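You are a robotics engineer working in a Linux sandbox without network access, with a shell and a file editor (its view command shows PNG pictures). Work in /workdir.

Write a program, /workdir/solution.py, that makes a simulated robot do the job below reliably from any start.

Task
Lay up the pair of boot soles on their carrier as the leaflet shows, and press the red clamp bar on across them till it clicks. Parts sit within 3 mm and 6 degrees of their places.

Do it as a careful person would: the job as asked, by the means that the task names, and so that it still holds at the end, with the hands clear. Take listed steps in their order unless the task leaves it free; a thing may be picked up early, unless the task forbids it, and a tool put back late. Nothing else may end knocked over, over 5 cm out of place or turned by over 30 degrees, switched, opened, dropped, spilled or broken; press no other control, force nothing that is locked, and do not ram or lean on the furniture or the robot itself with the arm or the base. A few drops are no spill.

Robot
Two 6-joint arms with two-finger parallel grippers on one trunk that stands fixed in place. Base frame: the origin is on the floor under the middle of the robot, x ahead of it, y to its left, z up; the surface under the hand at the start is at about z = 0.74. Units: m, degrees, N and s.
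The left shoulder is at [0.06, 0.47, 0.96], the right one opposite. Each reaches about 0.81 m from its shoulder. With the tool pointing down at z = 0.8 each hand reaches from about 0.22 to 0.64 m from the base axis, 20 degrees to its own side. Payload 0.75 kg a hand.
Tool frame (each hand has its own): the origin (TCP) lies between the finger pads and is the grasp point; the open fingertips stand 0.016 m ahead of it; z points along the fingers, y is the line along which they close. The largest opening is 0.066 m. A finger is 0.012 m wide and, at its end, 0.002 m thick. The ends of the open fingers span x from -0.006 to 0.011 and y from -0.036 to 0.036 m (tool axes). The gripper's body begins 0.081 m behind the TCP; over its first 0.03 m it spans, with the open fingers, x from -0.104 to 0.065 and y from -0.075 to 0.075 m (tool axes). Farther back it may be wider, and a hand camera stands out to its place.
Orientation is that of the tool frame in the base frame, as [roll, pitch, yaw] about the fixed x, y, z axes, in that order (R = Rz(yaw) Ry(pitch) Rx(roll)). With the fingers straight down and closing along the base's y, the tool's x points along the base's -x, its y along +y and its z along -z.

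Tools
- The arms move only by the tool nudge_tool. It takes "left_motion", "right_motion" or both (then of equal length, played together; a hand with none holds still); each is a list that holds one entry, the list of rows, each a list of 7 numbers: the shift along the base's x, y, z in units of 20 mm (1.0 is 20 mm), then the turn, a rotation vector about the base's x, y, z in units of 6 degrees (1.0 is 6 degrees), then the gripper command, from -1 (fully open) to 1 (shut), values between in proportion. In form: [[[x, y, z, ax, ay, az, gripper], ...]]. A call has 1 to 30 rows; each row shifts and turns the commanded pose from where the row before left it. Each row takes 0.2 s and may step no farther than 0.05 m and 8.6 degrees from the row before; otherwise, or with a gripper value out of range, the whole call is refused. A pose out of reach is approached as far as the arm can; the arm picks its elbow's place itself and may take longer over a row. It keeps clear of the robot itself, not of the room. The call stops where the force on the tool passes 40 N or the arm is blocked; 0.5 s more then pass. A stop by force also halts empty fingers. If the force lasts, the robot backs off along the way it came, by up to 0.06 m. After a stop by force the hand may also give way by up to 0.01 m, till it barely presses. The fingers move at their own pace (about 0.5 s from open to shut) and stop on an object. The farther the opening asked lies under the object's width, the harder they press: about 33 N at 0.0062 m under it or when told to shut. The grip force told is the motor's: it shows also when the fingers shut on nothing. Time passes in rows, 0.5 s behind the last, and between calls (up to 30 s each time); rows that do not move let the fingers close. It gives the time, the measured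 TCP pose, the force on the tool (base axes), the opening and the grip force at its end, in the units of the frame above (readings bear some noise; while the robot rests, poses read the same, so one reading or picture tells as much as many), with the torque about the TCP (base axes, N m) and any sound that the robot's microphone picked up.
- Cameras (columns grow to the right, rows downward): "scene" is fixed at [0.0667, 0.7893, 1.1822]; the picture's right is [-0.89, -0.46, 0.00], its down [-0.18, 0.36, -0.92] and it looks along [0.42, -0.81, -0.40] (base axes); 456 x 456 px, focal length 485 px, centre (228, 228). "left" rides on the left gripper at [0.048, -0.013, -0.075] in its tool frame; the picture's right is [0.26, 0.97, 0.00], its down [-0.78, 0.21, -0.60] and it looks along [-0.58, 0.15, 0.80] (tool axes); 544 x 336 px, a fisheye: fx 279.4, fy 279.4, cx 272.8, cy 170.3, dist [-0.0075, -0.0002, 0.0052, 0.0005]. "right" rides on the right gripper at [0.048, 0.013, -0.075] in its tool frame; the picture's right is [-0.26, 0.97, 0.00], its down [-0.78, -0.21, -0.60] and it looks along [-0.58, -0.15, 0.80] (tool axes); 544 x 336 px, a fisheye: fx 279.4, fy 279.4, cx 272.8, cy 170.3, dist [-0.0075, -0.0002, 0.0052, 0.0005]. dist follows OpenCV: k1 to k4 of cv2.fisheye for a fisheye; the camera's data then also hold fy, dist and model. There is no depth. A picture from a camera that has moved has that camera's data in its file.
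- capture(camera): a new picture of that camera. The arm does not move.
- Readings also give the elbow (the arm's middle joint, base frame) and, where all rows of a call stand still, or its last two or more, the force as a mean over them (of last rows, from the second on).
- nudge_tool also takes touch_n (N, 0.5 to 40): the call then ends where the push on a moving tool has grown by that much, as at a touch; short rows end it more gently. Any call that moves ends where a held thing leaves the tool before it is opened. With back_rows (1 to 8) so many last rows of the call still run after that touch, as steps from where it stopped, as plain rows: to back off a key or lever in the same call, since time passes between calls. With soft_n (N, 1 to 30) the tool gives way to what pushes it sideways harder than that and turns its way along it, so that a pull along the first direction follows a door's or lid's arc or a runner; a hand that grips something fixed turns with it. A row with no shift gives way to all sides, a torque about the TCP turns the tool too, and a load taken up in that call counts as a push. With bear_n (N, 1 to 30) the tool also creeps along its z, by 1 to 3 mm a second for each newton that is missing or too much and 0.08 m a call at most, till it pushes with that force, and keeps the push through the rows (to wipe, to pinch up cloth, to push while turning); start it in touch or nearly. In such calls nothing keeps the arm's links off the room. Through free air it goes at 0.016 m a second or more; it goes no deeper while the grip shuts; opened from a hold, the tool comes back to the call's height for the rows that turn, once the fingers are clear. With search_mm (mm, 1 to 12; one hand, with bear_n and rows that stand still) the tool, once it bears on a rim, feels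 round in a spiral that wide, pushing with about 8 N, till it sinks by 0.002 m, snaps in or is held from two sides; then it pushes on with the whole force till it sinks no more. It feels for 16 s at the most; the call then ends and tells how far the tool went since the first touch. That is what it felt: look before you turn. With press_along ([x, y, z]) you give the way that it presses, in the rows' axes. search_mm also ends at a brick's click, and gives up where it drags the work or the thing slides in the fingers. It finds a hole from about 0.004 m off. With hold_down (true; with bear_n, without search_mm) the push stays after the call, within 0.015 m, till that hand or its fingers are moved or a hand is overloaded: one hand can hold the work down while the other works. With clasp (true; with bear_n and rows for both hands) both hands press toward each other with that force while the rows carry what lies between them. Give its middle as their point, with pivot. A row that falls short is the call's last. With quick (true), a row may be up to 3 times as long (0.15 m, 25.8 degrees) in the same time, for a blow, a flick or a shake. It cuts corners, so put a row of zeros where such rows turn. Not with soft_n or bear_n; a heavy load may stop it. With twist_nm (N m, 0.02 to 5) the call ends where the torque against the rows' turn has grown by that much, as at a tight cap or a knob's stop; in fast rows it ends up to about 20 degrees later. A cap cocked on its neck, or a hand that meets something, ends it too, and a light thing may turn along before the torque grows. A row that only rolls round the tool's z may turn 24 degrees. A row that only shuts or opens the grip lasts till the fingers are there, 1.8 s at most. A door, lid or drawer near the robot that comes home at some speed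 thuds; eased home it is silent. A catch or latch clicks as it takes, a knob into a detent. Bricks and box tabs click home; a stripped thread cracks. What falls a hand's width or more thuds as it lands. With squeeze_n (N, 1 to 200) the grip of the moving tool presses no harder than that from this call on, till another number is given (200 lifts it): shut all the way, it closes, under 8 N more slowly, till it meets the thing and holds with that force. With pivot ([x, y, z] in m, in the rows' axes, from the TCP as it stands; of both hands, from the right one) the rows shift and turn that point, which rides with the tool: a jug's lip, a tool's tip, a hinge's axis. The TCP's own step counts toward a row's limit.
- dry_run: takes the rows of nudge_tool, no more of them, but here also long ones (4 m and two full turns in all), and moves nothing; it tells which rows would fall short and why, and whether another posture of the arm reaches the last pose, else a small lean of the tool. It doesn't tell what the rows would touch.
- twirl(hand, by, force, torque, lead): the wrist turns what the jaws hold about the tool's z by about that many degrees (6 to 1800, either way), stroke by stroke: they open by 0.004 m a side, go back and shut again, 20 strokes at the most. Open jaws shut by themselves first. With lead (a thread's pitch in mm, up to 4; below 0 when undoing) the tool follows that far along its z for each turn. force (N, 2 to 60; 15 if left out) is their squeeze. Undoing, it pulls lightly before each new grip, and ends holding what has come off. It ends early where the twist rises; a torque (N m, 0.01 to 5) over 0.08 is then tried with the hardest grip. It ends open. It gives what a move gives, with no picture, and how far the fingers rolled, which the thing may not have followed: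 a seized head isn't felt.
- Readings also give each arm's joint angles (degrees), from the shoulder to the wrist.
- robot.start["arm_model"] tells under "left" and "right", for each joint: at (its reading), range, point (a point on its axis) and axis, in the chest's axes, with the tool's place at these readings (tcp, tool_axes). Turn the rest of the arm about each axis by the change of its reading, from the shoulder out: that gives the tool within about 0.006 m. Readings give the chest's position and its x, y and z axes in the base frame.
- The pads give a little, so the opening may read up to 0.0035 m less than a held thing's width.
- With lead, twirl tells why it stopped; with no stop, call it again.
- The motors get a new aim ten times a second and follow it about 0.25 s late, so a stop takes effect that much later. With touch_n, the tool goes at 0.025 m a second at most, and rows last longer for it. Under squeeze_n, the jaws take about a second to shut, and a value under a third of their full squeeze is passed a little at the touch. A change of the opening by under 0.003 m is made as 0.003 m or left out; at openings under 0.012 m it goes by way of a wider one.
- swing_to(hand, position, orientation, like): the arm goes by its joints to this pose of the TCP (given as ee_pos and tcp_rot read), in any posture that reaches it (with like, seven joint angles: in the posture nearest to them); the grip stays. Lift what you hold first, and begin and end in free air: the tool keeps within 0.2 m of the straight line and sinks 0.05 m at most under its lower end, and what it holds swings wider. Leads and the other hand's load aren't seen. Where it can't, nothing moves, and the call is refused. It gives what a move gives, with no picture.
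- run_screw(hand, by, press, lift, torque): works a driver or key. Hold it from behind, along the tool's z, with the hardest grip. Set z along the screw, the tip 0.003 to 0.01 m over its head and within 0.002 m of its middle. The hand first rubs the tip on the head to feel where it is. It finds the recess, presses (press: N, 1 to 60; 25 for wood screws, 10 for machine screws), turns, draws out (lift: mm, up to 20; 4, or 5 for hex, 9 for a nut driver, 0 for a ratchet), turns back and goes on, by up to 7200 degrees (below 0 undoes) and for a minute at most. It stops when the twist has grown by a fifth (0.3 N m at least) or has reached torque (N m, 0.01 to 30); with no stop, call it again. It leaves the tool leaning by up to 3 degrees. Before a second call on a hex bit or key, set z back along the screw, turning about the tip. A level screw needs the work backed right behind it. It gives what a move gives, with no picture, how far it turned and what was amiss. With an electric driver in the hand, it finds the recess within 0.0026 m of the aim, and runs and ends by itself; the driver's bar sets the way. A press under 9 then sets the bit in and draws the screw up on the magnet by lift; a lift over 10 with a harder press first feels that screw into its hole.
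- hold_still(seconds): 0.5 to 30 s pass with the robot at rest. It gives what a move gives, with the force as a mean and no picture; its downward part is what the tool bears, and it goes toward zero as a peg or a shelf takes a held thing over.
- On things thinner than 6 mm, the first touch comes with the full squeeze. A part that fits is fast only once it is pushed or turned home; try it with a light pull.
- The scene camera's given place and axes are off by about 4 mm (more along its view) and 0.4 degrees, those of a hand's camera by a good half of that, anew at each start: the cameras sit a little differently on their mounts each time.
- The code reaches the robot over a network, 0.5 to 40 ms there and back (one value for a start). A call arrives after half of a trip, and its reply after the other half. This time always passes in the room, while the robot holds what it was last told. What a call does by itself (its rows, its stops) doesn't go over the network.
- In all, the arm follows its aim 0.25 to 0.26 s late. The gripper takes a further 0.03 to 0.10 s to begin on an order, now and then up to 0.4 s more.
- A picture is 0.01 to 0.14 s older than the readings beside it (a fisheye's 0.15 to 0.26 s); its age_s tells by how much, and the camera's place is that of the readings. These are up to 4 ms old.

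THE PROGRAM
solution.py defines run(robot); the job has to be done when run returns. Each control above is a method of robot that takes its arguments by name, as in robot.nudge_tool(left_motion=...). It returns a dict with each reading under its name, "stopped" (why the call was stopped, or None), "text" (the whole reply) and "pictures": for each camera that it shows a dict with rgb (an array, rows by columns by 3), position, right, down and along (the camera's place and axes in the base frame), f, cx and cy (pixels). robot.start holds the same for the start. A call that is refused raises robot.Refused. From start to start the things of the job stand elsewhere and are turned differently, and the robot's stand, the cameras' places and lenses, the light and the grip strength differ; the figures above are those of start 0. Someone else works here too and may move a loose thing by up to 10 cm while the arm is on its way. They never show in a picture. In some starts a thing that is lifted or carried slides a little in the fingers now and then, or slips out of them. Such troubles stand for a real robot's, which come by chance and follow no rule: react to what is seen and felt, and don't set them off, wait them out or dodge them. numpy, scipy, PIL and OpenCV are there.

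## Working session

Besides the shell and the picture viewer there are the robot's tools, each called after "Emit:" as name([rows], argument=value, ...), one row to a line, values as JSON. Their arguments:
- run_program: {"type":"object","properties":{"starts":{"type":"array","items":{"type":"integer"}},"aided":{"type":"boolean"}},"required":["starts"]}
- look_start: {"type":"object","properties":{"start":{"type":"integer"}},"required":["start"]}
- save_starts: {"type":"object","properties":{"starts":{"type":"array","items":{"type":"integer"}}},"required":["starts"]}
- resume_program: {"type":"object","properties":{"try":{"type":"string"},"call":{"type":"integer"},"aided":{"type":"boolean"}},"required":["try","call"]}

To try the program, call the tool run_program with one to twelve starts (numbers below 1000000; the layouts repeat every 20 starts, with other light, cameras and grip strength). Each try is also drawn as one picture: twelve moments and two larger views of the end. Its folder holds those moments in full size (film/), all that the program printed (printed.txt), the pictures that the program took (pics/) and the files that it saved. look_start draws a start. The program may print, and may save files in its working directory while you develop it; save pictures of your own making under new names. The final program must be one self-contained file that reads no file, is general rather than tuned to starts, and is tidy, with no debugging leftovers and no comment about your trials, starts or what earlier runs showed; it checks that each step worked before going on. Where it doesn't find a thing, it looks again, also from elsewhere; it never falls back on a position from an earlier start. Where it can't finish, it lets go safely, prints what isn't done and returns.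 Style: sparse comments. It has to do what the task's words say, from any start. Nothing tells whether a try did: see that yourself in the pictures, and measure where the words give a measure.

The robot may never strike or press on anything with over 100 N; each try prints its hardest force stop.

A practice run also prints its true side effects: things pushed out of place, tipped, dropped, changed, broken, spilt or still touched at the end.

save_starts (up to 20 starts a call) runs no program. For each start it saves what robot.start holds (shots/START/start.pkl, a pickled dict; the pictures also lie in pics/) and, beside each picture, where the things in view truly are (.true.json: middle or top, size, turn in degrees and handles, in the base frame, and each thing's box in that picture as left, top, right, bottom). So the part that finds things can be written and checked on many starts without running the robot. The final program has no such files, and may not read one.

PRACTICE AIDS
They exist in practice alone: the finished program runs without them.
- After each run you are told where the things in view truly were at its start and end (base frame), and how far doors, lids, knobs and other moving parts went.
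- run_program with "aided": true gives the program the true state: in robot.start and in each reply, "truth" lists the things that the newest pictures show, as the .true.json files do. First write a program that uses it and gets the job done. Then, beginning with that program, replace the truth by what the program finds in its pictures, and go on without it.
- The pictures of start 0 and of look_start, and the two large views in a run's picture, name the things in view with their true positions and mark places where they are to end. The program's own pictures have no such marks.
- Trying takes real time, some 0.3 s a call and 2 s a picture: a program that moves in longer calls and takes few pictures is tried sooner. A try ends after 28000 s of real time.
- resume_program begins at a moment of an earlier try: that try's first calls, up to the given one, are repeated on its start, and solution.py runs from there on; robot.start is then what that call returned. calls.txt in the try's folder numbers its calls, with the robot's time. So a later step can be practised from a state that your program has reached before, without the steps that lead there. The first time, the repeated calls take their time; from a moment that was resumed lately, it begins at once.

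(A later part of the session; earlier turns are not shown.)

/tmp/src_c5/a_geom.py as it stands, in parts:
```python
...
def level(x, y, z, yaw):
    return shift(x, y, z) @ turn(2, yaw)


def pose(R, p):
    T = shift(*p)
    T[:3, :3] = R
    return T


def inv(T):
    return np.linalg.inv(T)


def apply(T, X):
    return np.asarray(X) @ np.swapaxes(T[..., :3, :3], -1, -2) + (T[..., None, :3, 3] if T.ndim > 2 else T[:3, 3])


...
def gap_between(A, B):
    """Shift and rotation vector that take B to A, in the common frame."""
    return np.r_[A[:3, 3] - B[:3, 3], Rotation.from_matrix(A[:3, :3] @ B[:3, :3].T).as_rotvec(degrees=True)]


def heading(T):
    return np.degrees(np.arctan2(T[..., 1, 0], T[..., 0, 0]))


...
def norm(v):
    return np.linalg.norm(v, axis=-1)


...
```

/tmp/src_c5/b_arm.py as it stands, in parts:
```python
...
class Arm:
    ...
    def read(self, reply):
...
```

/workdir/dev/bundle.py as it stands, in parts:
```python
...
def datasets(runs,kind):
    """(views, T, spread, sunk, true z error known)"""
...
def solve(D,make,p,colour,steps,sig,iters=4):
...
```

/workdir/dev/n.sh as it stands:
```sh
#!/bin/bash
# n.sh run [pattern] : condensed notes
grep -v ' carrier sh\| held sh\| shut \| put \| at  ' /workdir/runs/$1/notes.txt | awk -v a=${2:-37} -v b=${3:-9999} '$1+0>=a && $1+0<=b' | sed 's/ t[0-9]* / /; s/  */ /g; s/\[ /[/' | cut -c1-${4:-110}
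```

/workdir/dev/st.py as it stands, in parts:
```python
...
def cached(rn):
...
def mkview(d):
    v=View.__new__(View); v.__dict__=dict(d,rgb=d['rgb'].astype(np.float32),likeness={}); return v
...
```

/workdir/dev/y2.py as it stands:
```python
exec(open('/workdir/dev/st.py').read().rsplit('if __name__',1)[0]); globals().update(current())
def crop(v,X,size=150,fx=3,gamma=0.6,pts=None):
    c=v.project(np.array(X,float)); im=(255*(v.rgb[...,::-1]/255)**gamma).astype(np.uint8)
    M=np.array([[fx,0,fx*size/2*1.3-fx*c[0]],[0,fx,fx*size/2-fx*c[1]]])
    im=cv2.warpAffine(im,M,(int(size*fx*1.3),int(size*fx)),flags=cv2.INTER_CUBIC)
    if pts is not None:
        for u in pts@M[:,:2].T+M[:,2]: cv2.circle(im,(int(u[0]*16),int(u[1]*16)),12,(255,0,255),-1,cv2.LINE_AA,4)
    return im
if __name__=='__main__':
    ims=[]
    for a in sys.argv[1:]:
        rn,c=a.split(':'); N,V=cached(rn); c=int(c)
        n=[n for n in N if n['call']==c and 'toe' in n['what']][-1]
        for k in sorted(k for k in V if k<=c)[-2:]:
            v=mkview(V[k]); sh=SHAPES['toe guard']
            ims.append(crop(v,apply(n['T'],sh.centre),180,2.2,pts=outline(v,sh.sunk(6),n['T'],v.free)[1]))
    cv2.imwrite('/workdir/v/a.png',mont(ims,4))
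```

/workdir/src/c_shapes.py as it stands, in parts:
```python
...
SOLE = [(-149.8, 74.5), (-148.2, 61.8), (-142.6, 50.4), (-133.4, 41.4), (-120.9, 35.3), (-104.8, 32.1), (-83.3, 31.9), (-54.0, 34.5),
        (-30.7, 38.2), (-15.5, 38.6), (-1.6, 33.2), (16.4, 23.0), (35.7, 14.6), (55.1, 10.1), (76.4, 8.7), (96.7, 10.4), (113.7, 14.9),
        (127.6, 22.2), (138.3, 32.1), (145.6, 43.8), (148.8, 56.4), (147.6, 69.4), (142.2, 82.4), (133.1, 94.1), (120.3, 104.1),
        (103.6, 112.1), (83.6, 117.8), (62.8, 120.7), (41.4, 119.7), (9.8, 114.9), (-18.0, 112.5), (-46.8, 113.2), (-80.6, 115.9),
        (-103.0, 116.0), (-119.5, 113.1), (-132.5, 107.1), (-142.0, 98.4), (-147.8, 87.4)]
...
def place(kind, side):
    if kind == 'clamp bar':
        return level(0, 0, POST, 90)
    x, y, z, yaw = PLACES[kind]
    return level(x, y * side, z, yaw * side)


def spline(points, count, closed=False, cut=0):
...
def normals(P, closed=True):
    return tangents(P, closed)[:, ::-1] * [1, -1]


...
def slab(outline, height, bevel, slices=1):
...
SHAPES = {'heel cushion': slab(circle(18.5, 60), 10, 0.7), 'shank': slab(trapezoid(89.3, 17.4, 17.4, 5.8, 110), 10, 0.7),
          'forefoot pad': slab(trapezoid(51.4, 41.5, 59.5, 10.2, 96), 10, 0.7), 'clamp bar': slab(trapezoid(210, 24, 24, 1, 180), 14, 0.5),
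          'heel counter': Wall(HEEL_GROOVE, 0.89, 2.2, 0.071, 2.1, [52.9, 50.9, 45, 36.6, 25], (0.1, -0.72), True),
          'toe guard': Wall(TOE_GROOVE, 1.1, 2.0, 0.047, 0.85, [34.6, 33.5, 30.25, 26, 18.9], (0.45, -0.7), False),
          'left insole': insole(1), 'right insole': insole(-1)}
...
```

View /workdir/v/a.png

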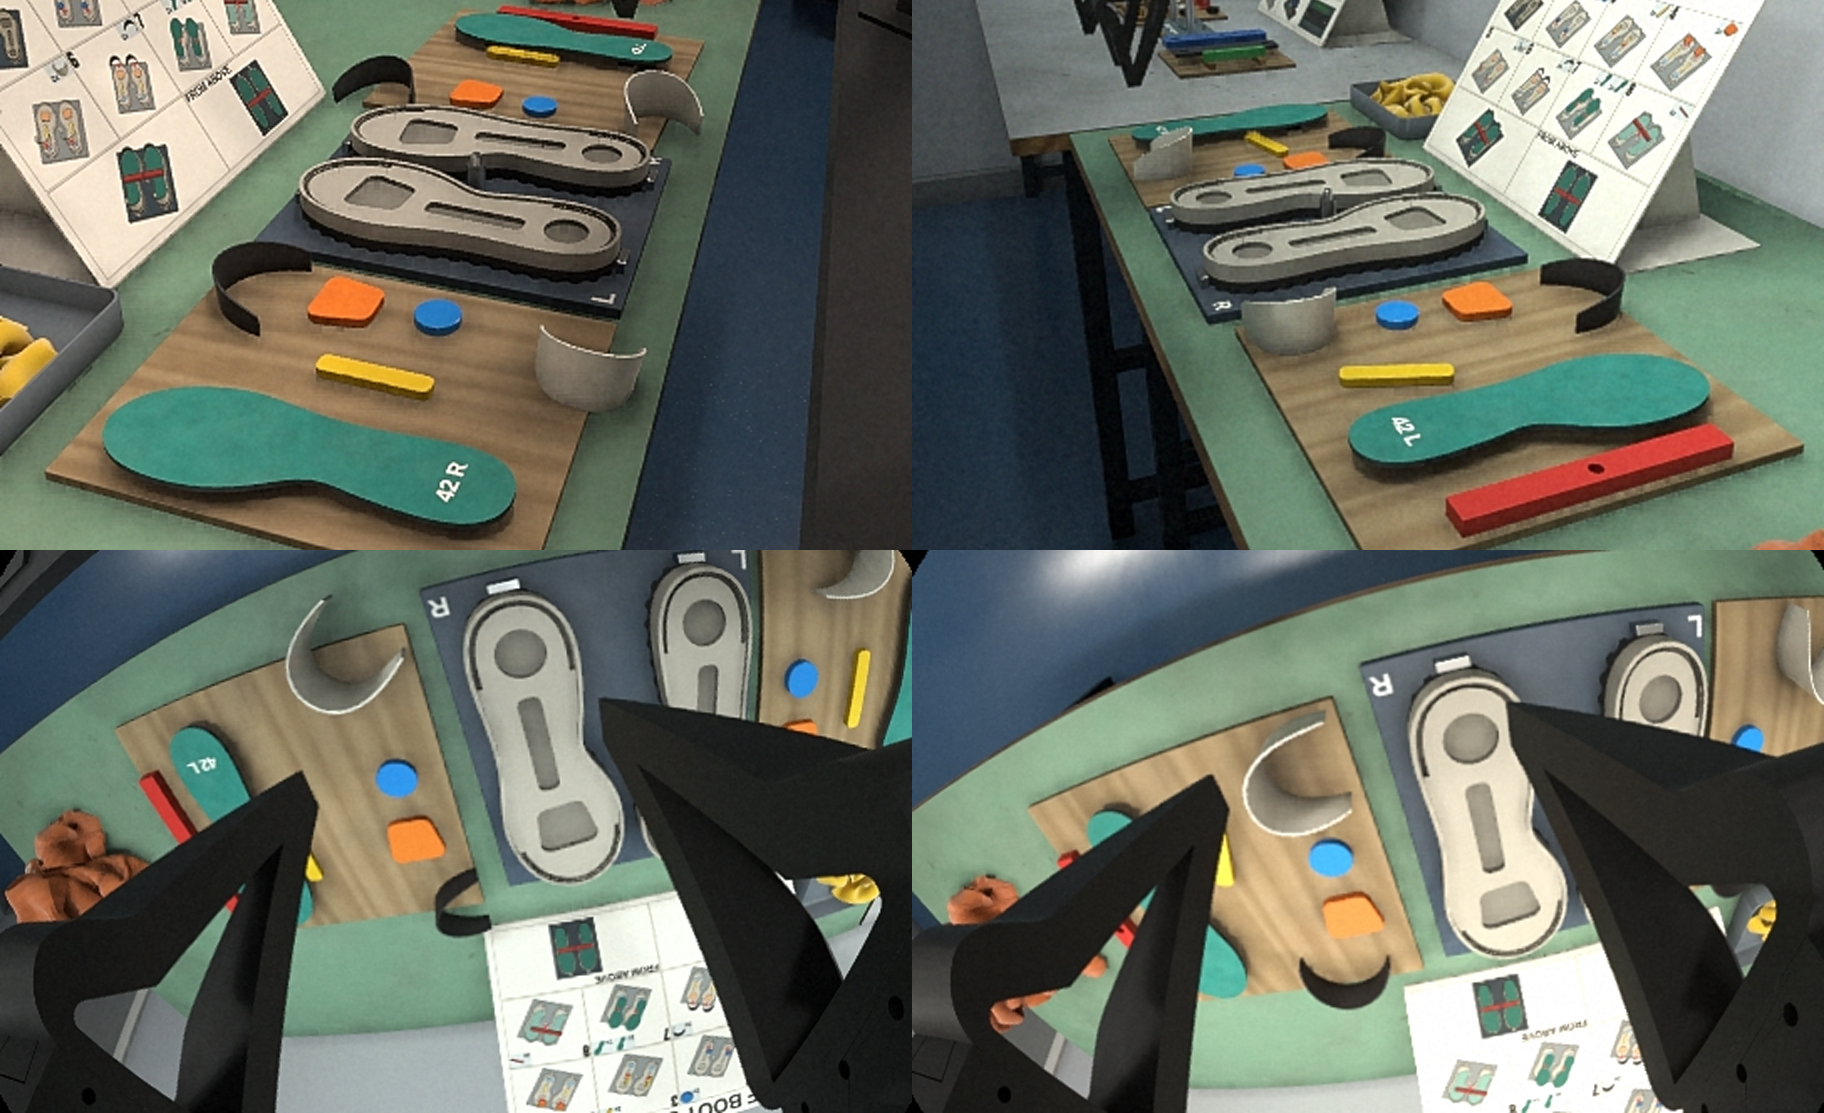

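```bash
cd /workdir && cat > dev/z3.py <<'E'
exec(open('/workdir/dev/y2.py').read().rsplit('if __name__',1)[0])
# true slides: centre of the held thing in the read tool frame, call by call
for rn in sys.argv[1:]:
    L=pickle.load(open(f'/workdir/runs/{rn}/log.pkl','rb')); last=None
    for i,(name,kw,r) in enumerate(L):
        if name!='capture': continue
        h=kw['camera']; prev=[l[2] for l in L[:i] if isinstance(l[2],dict) and h+'_ee_pos' in l[2]][-1]
        if prev[h+'_gripper_force']<20 or prev[h+'_finger_gap']<.0005: last=None; continue
        T=pose(Rotation.from_euler('xyz',prev[h+'_tcp_rot'],degrees=True).as_matrix(),np.array(prev[h+'_ee_pos'])*1000)
        ts=[t for t in r.get('truth',[]) if not any(k in t['name'] for k in('carrier','board'))]
        if not ts: continue
        t=min(ts,key=lambda t:norm(np.array(t['centre'])*1000-T[:3,3])); d=np.array(t['centre'])*1000-T[:3,3]
        if last and last[0]==t['name'] and (abs(t['tilt']-last[2])>=5 or abs(d[2]-last[1])>4.5): print(rn,i,t['name'],'dz %.1f'%(d[2]-last[1]),last[2],t['tilt'])
        last=(t['name'],d[2],t['tilt'])
E
python3 dev/z3.py 018_start0 018_start3 018_start7 019_start0 019_start3 019_start5 019_start7 019_start8 019_start14; python3 - <<'E'
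exec(open('/workdir/dev/y2.py').read().rsplit('if __name__',1)[0])
P=SHAPES['left insole'].points; print(np.ptp(P,axis=0)); print(cv2.minAreaRect(P[:,:2].astype(np.float32)))
E
cat dev/bundle.py
```

```text
018_start3 222 nylon shank dz -6.5 1 1
019_start3 136 nylon shank dz -7.9 0 2
019_start3 201 heel counter dz -5.7 2 3
019_start3 396 nylon shank dz 5.5 0 0
019_start3 585 clamp bar dz -11.5 0 3
019_start5 117 nylon shank dz -6.3 0 1
019_start5 197 heel counter dz 4.0 10 1
019_start5 259 toe guard dz 10.2 18 1
019_start7 286 toe guard dz 4.9 10 2
019_start7 321 toe guard dz -1.3 0 5
019_start8 376 toe guard dz 7.2 9 1
019_start8 530 left insole dz -11.8 1 0
019_start8 595 right insole dz 2.6 5 0
019_start14 602 nylon shank dz 5.8 0 0
019_start14 656 right insole dz 9.1 11 2
019_start14 696 clamp bar dz -4.6 0 1
[280.09  93.49   5.  ]
((0.3628387451171875, 3.4672279357910156), (92.37446594238281, 280.0333251953125), 82.358154296875)
exec(open('/workdir/dev/st.py').read().rsplit('if __name__',1)[0]); globals().update(current())
def datasets(runs,kind):
    """(views, T, spread, sunk, true z error known)"""
    out=[]
    for rn in runs:
        N,V=cached(rn)
        for i,n in enumerate(N):
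            if n['call']<38: continue
            if kind in n['what'] and n['share']>0.75:
                sh=SHAPES.get(n['what']) or SHAPES[kind]; c=apply(n['T'],sh.centre); t=min(n['truth'],key=lambda t:norm(np.array(t['centre'])*1000-c))
                if i+1<len(N) and N[i+1]['what']=='inspect' and t['tilt']==0:
                    ks=sorted(k for k in V if k<=n['call'])[-2:]; out.append(dict(views=[mkview(V[k]) for k in ks],T=level(*n['T'][:2,3],PLACES[kind][2] if kind in PLACES else POST,heading(n['T'])),mode='seated',name=n['what']))
                elif (N[i-1]['what']=='plan' or N[i-2]['what']=='plan') and t['tilt']==0 and n['T'][2,3]<768:
                    v=mkview(V[n['call']]); v.T=n['viewT']; out.append(dict(views=[v],T=n['T'],mode='board',name=n['what'],z=t['foot_top_z'][0]*1000))
    return out
def solve(D,make,p,colour,steps,sig,iters=4):
    p=np.array(p,float); p0=p.copy()
    for it in range(iters):
        n=len(p); H=np.diag(np.r_[1/np.square(sig),np.zeros(6*len(D))]); b=np.r_[(p0-p)/np.square(sig),np.zeros(6*len(D))]; res=[]
        shapes=[make(p)]+[make(p+np.eye(n)[k]*steps) for k in range(n)]
        for j,d in enumerate(D):
            S=[s.sunk(6) if d['mode']=='seated' and d.get('sunk',1) else s for s in shapes]; sl=np.r_[np.arange(n),n+6*j+np.arange(6)]; T=d['T']
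            fr=pose(np.eye(3),T[:3,3])
            for v in d['views']:
                eye=apply(inv(T),v.T[:3,3]); E=[s.edges(eye)[0] for s in S]
                X,uv,nn,tone=outline(v,S[0],T,v.free); idx=np.array([norm(E[0]-x).argmin() for x in X])
                off,ok=find_edges(v,colour,uv,nn,tone,4 if it<2 else 2.5)
                J=[((v.project(e[idx],T)-uv)*nn).sum(1)/steps for e in E[1:]]+[((v.project(X,fr@twist(np.eye(6)[k]*.01)@inv(fr)@T)-uv)*nn).sum(1)*100 for k in range(6)]
                J=np.array(J).T; w=ok/(1+(off/(1.2 if it<2 else .6))**2)/.8**2
                H[np.ix_(sl,sl)]+=J.T*w@J; b[sl]+=J.T*w@off; res+=list(off[ok])
            sp=np.array([5,5,.3,.2,.2,5] if d['mode']=='seated' else [9,9,2.5,.5,.5,9]); z0=d.setdefault('z',T[2,3])
            away=np.r_[0,0,T[2,3]-z0,gap_between(T,level(0,0,0,heading(T)))[3:5],0]
            H[sl[n:],sl[n:]]+=1/sp**2; b[sl[n:]]-=away/sp**2
        x=np.linalg.solve(H,b); p+=x[:n]
        for j,d in enumerate(D): fr=pose(np.eye(3),d['T'][:3,3]); d['T']=fr@twist(x[n+6*j:n+6*j+6])@inv(fr)@d['T']
    print(np.round(p,3).tolist(),'med res %.2f'%np.median(np.abs(res)),'sd',np.sqrt(np.diag(inv(H))[:n]))
    for m in('seated','board'): print(m,np.array([d['T'][2,3]-d['z'] for d in D if d['mode']==m]))
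    return p
def foot(w,z):
    w.rings=np.maximum(w.rings,[-999,-999,z]); return w
```

```bash
cd /workdir && cat > dev/z4.py <<'E'
exec(open('/workdir/dev/bundle.py').read())
runs=['019_start%d'%k for k in (0,3,5,7,8,14)]
for name,side in(('left insole',1),('right insole',-1)):
    D=datasets(runs,name) if 0 else []
    for rn in runs:
        N,V=cached(rn)
        for i,n in enumerate(N):
            if n['call']>38 and n['what']==name and n['share']>.7:
                c=apply(n['T'],SHAPES[name].centre); t=min([t for t in n['truth'] if 'insole' in t['name']],key=lambda t:norm(np.array(t['centre'])*1000-c))
                if N[i+1]['what']=='inspect' and t['tilt']==0 and t['foot_top_z'][0]<.783:
                    ks=sorted(k for k in V if k<=n['call'])[-2:]; D.append(dict(views=[mkview(V[k]) for k in ks],T=level(*n['T'][:2,3],t['foot_top_z'][0]*1000,heading(n['T'])),mode='seated',sunk=0,C=n['C']))
                elif 'plan' in (N[i-1]['what'],N[i-2]['what']) and t['tilt']==0 and n['T'][2,3]<768:
                    v=mkview(V[n['call']]); v.T=n['viewT']; D.append(dict(views=[v],T=n['T'],mode='board',z=t['foot_top_z'][0]*1000))
    def make(p):
        sole=spline(SOLE,200,True); o=(sole-normals(sole)*p[0]-[0,70])*[1,side]; return slab(o[::side],p[1],0.3,24)
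    solve(D,make,[9,5],'teal',.05,[1,.3],6)
    print([d['z'] for d in D if d['mode']=='seated'])
    for d in D:
        if d['mode']=='seated': print(gap_between(inv(d['C']@place('insole',side))@d['T'],np.eye(4)))
E
python3 dev/z4.py
```

```text
[8.982, 5.082] med res 0.18 sd [0.03 0.15]
seated [0.69 0.19 1.08 0.83]
board [ 0.04  1.96  1.72 -0.89  1.33  0.67  0.75]
[np.float64(782.0), np.float64(782.0), np.float64(782.0), np.float64(782.0)]
[ 0.11  0.51  0.69 -0.1   0.37  0.19]
[-0.17  0.66  0.19 -0.2   0.05 -0.13]
[0.96 0.63 1.08 0.25 0.38 0.09]
[ 0.52 -1.06  0.83 -0.35  0.25  0.13]
[8.798, 5.271] med res 0.19 sd [0.03 0.13]
seated [ 1.25  0.52 -0.1  -0.48 -0.64]
board [-2.91 -0.68  0.61  0.78  0.68 -1.2 ]
[np.float64(782.0), np.float64(782.0), np.float64(782.0), np.float64(782.0), np.float64(782.0)]
[ 0.96 -0.97  1.25  0.04 -0.03 -0.21]
[0.8  0.95 0.52 0.09 0.33 0.26]
[ 0.12 -0.37 -0.1  -0.09  0.04  0.02]
[ 1.36 -0.75 -0.48  0.08  0.11 -0.26]
[ 2.42 -0.2  -0.64  0.05 -0.03  0.14]
```

```bash
cd /workdir && python3 - <<'E'
import pickle,numpy as np
np.set_printoptions(precision=1,suppress=True)
for s in (3,5,7,14):
    L=pickle.load(open(f'runs/019_start{s}/log.pkl','rb'))
    c0=[t for l in L[:30] if isinstance(l[2],dict) for t in l[2].get('truth',[]) if 'carrier' in t['name']][0]
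    print(s,c0['centre'],[l for l in open(f'runs/019_start{s}/notes.txt') if ' press ' in l])
    for i,(n,kw,r) in enumerate(L):
        if 'bear_n' in kw:
            h='left' if 'left_motion' in kw else 'right'
            tr=[(t['name'][:5],t['centre'],t['yaw'],t['tilt']) for t in L[i+1][2]['truth'] if 'bar' in t['name'] or 'carrier' in t['name']]
            print('  ',i,kw['bear_n'],r[h+'_force'],np.array(r[h+'_ee_pos'])*1000,r.get('heard'),'%.1f'%(r['clock']-L[i-1][2]['clock']),tr)
    print([l for l in L[-8][2]['text'].split('\n') if not l.startswith(('left_','right_','chest','clock'))])
E
```

```text
3 [0.488, 0.1, 0.769] ['598 t1222 press  left 12 0 0\n']
   602 10 [0.7, 0.5, 11.6] [491.4 122.4 821.5] None 1.1 [('sole ', [0.487, 0.114, 0.769], -90.0, 0), ('clamp', [0.488, 0.113, 0.795], 89.0, 0)]Traceback (most recent call last):
  File "<stdin>", line 11, in <module>
KeyError: 'clock'
```

```bash
cd /workdir && python3 - <<'E'
import pickle,numpy as np
np.set_printoptions(precision=1,suppress=True)
for s in (3,5,7,14):
    L=pickle.load(open(f'runs/019_start{s}/log.pkl','rb'))
    c0=[t for l in L[:30] if isinstance(l[2],dict) for t in l[2].get('truth',[]) if 'carrier' in t['name']][0]
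    print(s,c0['centre'],[l for l in open(f'runs/019_start{s}/notes.txt') if ' press ' in l])
    for i,(n,kw,r) in enumerate(L):
        if 'bear_n' in kw:
            h='left' if 'left_motion' in kw else 'right'
            tr=[(t['centre'],t['yaw'],t['tilt']) for t in L[i+1][2]['truth'] if 'bar' in t['name'] or 'carrier' in t['name']]
            print('  ',i,kw['bear_n'],r[h+'_force'],np.array(r[h+'_ee_pos'])*1000,r.get('heard'),r['clock'],tr); last=r
    print([l for l in last['text'].split('\n') if not l.startswith(('left_','right_','chest','clock'))])
E
```

```text
3 [0.488, 0.1, 0.769] ['598 t1222 press  left 12 0 0\n']
   602 10 [0.7, 0.5, 11.6] [491.4 122.4 821.5] None 1228.8 [([0.487, 0.114, 0.769], -90.0, 0), ([0.488, 0.113, 0.795], 89.0, 0)]
   604 20 [-5.7, 4.8, 17.7] [491.8 122.2 821.3] None 1230.0 [([0.488, 0.113, 0.769], -90.0, 0), ([0.488, 0.113, 0.795], 89.0, 0)]
   606 30 [-6.2, 5.8, 24.4] [494.7 120.6 820.4] snap 1231.2 [([0.491, 0.111, 0.769], -90.0, 0), ([0.491, 0.111, 0.794], 89.0, 0)]
["left joints allow a turn about the tool's z of: [210.0, -130.0]", 'heard: snap']
5 [0.488, 0.05, 0.769] ['457 t922 press  left 12 105 5\n']
   462 10 [0.8, -0.6, 1.2] [492.   56.1 824.6] None 935.0 [([0.489, 0.049, 0.769], -90.0, 0), ([0.489, 0.049, 0.796], 90.0, 0)]
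   464 20 [-4.3, 4.7, 20.1] [494.   54.5 820.9] None 936.2 [([0.489, 0.049, 0.769], -90.0, 0), ([0.49, 0.049, 0.795], 90.0, 0)]
   466 30 [-7.4, 7.1, 24.9] [495.7  53.2 819.7] snap 937.4 [([0.492, 0.047, 0.769], -90.0, 0), ([0.492, 0.047, 0.794], 90.0, 0)]
["left joints allow a turn about the tool's z of: [320.0, -20.0]", 'heard: snap']
7 [0.438, 0.0, 0.769] ['418 t879 press  right -12 195 5\n']
   423 10 [0.0, 2.0, 7.0] [433.4 -11.7 820.5] None 891.4 [([0.437, 0.0, 0.769], -91.0, 0), ([0.438, 0.0, 0.796], 90.0, 0)]
   425 20 [-3.3, -4.4, 17.6] [434.  -10.9 819.8] None 892.6 [([0.438, 0.0, 0.769], -91.0, 0), ([0.438, 0.001, 0.795], 90.0, 0)]
   427 30 [-5.4, -6.7, 21.1] [436.6  -7.9 819.1] snap 893.8 [([0.441, 0.004, 0.769], -91.0, 0), ([0.441, 0.004, 0.794], 90.0, 0)]
["right joints allow a turn about the tool's z of: [310.0, -30.0]", 'heard: snap']
14 [0.488, -0.1, 0.769] ['709 t1440 press  right -12 0 0\n']
   713 10 [1.5, 2.3, 2.9] [ 487.7 -105.4  819.5] None 1447.0 [([0.486, -0.103, 0.769], -89.0, 0), ([0.486, -0.103, 0.796], 91.0, 0)]
   715 20 [-4.8, -4.5, 20.1] [ 488.8 -104.7  818.7] None 1448.2 [([0.486, -0.103, 0.769], -89.0, 0), ([0.486, -0.103, 0.795], 91.0, 0)]
   717 30 [-7.7, -6.0, 24.1] [ 491.2 -102.8  818.7] None 1449.4 [([0.489, -0.101, 0.769], -89.0, 0), ([0.489, -0.1, 0.795], 91.0, 0)]
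["right joints allow a turn about the tool's z of: [130.0, -210.0]"]
```

```bash
cd /workdir && cat > dev/z5.py <<'E'
import pickle,glob,sys,numpy as np
for d in sorted(glob.glob('/workdir/runs/%s_start*'%sys.argv[1])):
    try: L=pickle.load(open(d+'/log.pkl','rb'))
    except Exception: continue
    seen={}; out=[]; hands={}
    for i,l in enumerate(L):
        r=l[2]
        if not isinstance(r,dict): continue
        for h in('left','right'):
            if h+'_ee_pos' in r: hands.setdefault(i,[]).append(np.array(r[h+'_ee_pos']))
        if l[0]!='capture': continue
        for t in r.get('truth',[]):
            c=np.array(t['centre']); S=seen.setdefault(t['name'],[])
            near=[s for s in S if np.linalg.norm(s[1]-c)<.115]
            if near:
                s=min(near,key=lambda s:np.linalg.norm(s[1]-c)); dd=np.linalg.norm(s[1]-c)
                closest=min(np.linalg.norm(p-s[1]) for k in range(s[0],i+1) for p in hands.get(k,[np.ones(3)*9]))
                if dd>.012 and closest>.05: out.append((s[0],i,t['name'],(s[1]*1000).round().tolist(),((c-s[1])*1000).round().tolist(),s[2],t['yaw']))
                s[0]=i; s[1]=c; s[2]=t['yaw']
            else: S.append([i,c,t['yaw']])
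    print(d[14:],len(L)); [print('    ',o) for o in out if abs(o[4][2])<13]
E
python3 dev/z5.py '01[0-9]'
```

```text
011_start0 48
012_start21 14
012_start22 14
012_start25 14
012_start32 14
012_start37 14
012_start39 14
013_start0 221
013_start1 205
013_start3 191
014_start0 52
014_start1 62
014_start3 79Traceback (most recent call last):
  File "/workdir/dev/z5.py", line 20, in <module>
    else: S.append([i,c,t['yaw']])
                        ~^^^^^^^
KeyError: 'yaw'
```

```bash
cd /workdir && sed -i "s/t\['yaw'\]/t.get('yaw')/g" dev/z5.py && python3 dev/z5.py '01[4-9]'; cat runs/019_start0/printed.txt; ls runs/019_start0
```

```text
014_start0 52
014_start1 62
014_start3 79
015_start0 258
016_start0 168
016_start7 215
     (204, 206, 'heel counter', [321.0, -78.0, 808.0], [1.0, 0.0, 12.0], -85.0, -85.0)
017_start0 133
017_start14 214
017_start3 131
017_start7 228
018_start0 250
018_start3 426
     (36, 39, 'heel cushion', [449.0, 280.0, 754.0], [-25.0, 17.0, 0.0], 79.0, 76.0)
     (304, 313, 'sole carrier', [489.0, 101.0, 769.0], [-12.0, 1.0, 0.0], -90.0, -91.0)
     (304, 313, 'heel cushion', [385.0, 27.0, 777.0], [-14.0, 3.0, 0.0], -27.0, -28.0)
     (304, 313, 'nylon shank', [467.0, 27.0, 777.0], [-13.0, 1.0, 0.0], 92.0, 91.0)
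018_start7 320
019_start0 441
019_start14 722
019_start3 611
     (74, 76, 'heel cushion', [428.0, -77.0, 781.0], [-43.0, 103.0, 12.0], -42.0, -42.0)
     (452, 461, 'sole carrier', [488.0, 100.0, 769.0], [-2.0, 20.0, 0.0], -90.0, -91.0)
     (452, 461, 'heel counter', [371.0, 174.0, 798.0], [-1.0, 21.0, 0.0], -91.0, -91.0)
     (452, 461, 'toe guard', [605.0, 159.0, 789.0], [-1.0, 18.0, 0.0], -97.0, -97.0)
     (452, 461, 'heel cushion', [385.0, 174.0, 777.0], [-1.0, 21.0, 0.0], 79.0, 78.0)
     (452, 461, 'nylon shank', [467.0, 175.0, 777.0], [-1.0, 19.0, 0.0], 87.0, 87.0)
     (452, 461, 'forefoot pad', [557.0, 164.0, 777.0], [-1.0, 19.0, 0.0], -97.0, -98.0)
     (452, 461, 'left insole', [487.0, 164.0, 784.0], [0.0, 20.0, 0.0], -90.0, -91.0)
     (452, 461, 'heel counter', [370.0, 26.0, 798.0], [-2.0, 22.0, 0.0], -90.0, -90.0)
     (452, 461, 'toe guard', [605.0, 42.0, 791.0], [-2.0, 18.0, -1.0], -83.0, -84.0)
     (452, 461, 'heel cushion', [384.0, 26.0, 777.0], [-2.0, 21.0, 0.0], -42.0, -43.0)
     (452, 461, 'forefoot pad', [558.0, 35.0, 777.0], [-3.0, 19.0, 0.0], -83.0, -83.0)
019_start5 471
019_start7 433
019_start8 630
calls.txt
film
film.png
log.pkl
notes.txt
pics
printed.txt
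solution.py
```

```bash
cd /workdir && cat > dev/calls.py <<'E'
import pickle,sys,numpy as np
np.set_printoptions(precision=1,suppress=True,linewidth=200)
L=pickle.load(open(f'/workdir/runs/{sys.argv[1]}/log.pkl','rb')); keys=sys.argv[4:]
for i in range(int(sys.argv[2]),min(int(sys.argv[3])+1,len(L))):
    n,kw,r=L[i]
    if not isinstance(r,dict): print(i,n,r); continue
    if n=='capture': print(i,'pic',[(t['name'][-7:],(np.array(t['centre'])*1000).round().astype(int).tolist(),t.get('yaw'),t.get('tilt')) for t in r.get('truth',[]) if any(k in t['name'] for k in keys)]); continue
    h=kw.get('hand') or ('left' if 'left_motion' in kw else 'right')
    print(i,h[0],len(kw.get(h+'_motion',[[]])[0]),np.array(r[h+'_ee_pos'])*1000,'F',np.array(r[h+'_force']),'gap %.1f'%(r[h+'_finger_gap']*1000),r.get('stopped') or '',r.get('heard') or '')
E
python3 dev/calls.py 019_start3 425 462 carrier 'right ins'; dev/n.sh 019_start3 420 465;  python3 dev/calls.py 018_start3 302 313 carrier toe
```

```text
425 l 2 [463.2  25.5 849.8] F [ 1.2 -1.6 -1. ] gap 65.8  
426 l 12 [463.1  24.8 806.8] F [-2.5  3.8  0.2] gap 65.8  
427 l 10 [462.6  26.2 801.2] F [-2.2  2.1  0.4] gap 65.8  
428 l 2 [462.8  25.9 801.7] F [-0.7  0.6  4.8] gap 55.7  
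429 l 8 [462.5  25.6 824.9] F [ 2.9 -4.1 -0.2] gap 55.4  
430 pic [('carrier', [488, 100, 769], -90.0, 0), (' insole', [488, 34, 807], -90.0, 2)]
431 l 18 [463.2  26.1 851. ] F [ 1.  -0.9  0.1] gap 55.4  
432 pic [('carrier', [488, 100, 769], -90.0, 0), (' insole', [489, 35, 834], -90.0, 1)]
433 l 13 [463.2  26.  802.3] F [ 1.7 -3.4  6.1] gap 55.4  
434 pic [('carrier', [488, 100, 769], -90.0, 0), (' insole', [489, 35, 785], -90.0, 1)]
435 l 6 [463.5  25.  809.2] F [-3.   2.5 -0.9] gap 55.4  
436 pic [('carrier', [488, 100, 769], -90.0, 0), (' insole', [489, 34, 792], -90.0, 1)]
437 l 9 [463.   26.8 802.5] F [-0.8  2.1  2.1] gap 55.4  
438 pic [('carrier', [488, 100, 769], -90.0, 0), (' insole', [489, 36, 785], -90.0, 1)]
439 l 6 [461.7  27.7 804.1] F [ 0.7 -1.1 -1.6] gap 55.2  
440 pic [('carrier', [488, 100, 769], -90.0, 0), (' insole', [487, 37, 786], -90.0, 1)]
441 l 9 [461.9  27.2 805.7] F [-4.   3.9 -0.4] gap 55.2  
442 pic [('carrier', [488, 100, 769], -90.0, 0), (' insole', [488, 36, 788], -90.0, 1)]
443 l 6 [461.8  26.3 807.5] F [-0.3  0.4  0.2] gap 55.2  
444 pic [('carrier', [488, 100, 769], -90.0, 0), (' insole', [488, 35, 790], -90.0, 1)]
445 l 8 [462.3  27.6 805.3] F [-4.3  3.7 -0.3] gap 55.2  
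446 pic [('carrier', [488, 100, 769], -90.0, 0), (' insole', [488, 37, 788], -90.0, 1)]
447 l 6 [461.3  27.4 805.9] F [ 2.9 -3.7 -0.9] gap 55.2  
448 pic [('carrier', [488, 100, 769], -90.0, 0), (' insole', [487, 37, 788], -90.0, 0)]
449 l 8 [462.1  27.3 804.1] F [-3.4  4.7 -0.3] gap 55.2  
450 pic [('carrier', [488, 100, 769], -90.0, 0), (' insole', [488, 36, 787], -90.0, 1)]
451 l 6 [462.1  26.3 806.5] F [ 3.4 -4.   0.2] gap 55.0  
452 pic [('carrier', [488, 100, 769], -90.0, 0), (' insole', [486, 36, 788], -89.0, 2)]
453 l 8 [461.4  28.7 805.5] F [-2.2  4.  -1.3] gap 0.0 stopped in row 3 (left hand): the held thing left the tool; the commanded pose is now the measured one 
454 l 3 [458.8  32.3 818. ] F [ 0.1 -0.4 -1.9] gap 0.0  
455 l 0 [457.7  33.6 813.8] F [ 2.2 -2.9 -1.4] gap 0.0  
456 l 1 [455.5  36.7 807.8] F [ 3.7 -4.4 -1.8] gap 0.0  
457 l 2 [455.8  36.9 808.1] F [ 0.9 -1.6 -1. ] gap 66.0  
458 l 11 [454.6  37.9 851.6] F [ 2.9 -4.8  0.3] gap 66.0  
459 l 2 [454.7  38.3 852.3] F [-1.7  1.6 -0.7] gap 66.0  
460 l 17 [520.6 134.6 946.1] F [ 3.2 -1.3  0.4] gap 66.0  
461 pic [('carrier', [486, 120, 769], -91.0, 0), (' insole', [485, 56, 784], -91.0, 0)]
462 l 26 [404.   81.4 949.4] F [-0.1 -0.3 -0.7] gap 66.0  
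422 right insole sh0.86 n162 [0.48 -1.26 3.99 0.27 0.07 0.15 0.86]
422 inspect [0.48 -1.26 3.99 0.27 0.07 0.15 0.86]
422 plan right insole left 0.9 15
424 right insole sh0.90 n64 [-0.16 0.41 -0.86 -0.05 -0.2 -0.18 0.9 ]
434 poke [1.1 -1.43 -0.03 1.82 1.33 6.25 6.1 ]
438 poke [0.81 -0.54 -0.03 0.99 1.91 6.09 2.1 ]
442 poke [-0.13 -0.14 0.33 0.76 6.27 7.79 -0.4 ]
446 poke [0.09 0.21 0.09 0.37 5.6 7.15 -0.3 ]
450 poke [0.04 -0.06 -0.12 0.24 4.61 6.08 -0.3 ]
453 TEXT ["left joints allow a turn about the tool's z of: [50.0, -300.0]", 'stopped in row 3 (left hand): the
453 TROUBLE the left arm stopped: stopped in row 3 (left hand): the held thing left the tool; the commanded po
465 right insole sh0.90 n297 [0.46 1.72 5.79 2.07 0.13 -0.52 0.9 ]
465 right insole sh0.87 n303 [-1.87 -0.17 -1.53 0.07 -0.16 -0.61 0.87]
302 r 11 [ 468.3 -128.3  989.1] F [-3.6 -3.6 -2.7] gap 65.5  
303 l 25 [566.8  51.2 854. ] F [-3.1  1.2 -0.2] gap 65.5  
304 pic [('carrier', [489, 101, 769], -90.0, 0), ('e guard', [632, 324, 766], -73.0, 0), ('e guard', [613, -108, 766], -90.0, 0)]
305 l 2 [566.8  51.1 854.1] F [-2.1  1.7 -0.2] gap 65.5  
306 l 14 [566.3  50.8 808.5] F [-3.4  1.8  0.4] gap 65.5  
307 l 2 [567.6  49.4 810. ] F [0.5 0.4 0.1] gap 0.0  
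308 l 1 [567.5  48.6 811.9] F [-0.2  0.6 -0.5] gap 0.0  
309 l 2 [568.   48.2 812.2] F [-1.9  2.  -0.2] gap 66.0  
310 l 11 [566.1  47.3 856.6] F [ 4.1 -1.9 -0.7] gap 66.0  
311 l 2 [566.1  47.3 856.6] F [ 3.2 -1.9 -0.3] gap 66.0  
312 l 11 [566.3  51.1 853.5] F [ 2.7 -1.  -0.7] gap 66.0  
313 pic [('carrier', [477, 102, 769], -91.0, 0), ('e guard', [632, 324, 766], -73.0, 0), ('e guard', [613, -108, 766], -90.0, 0)]
```

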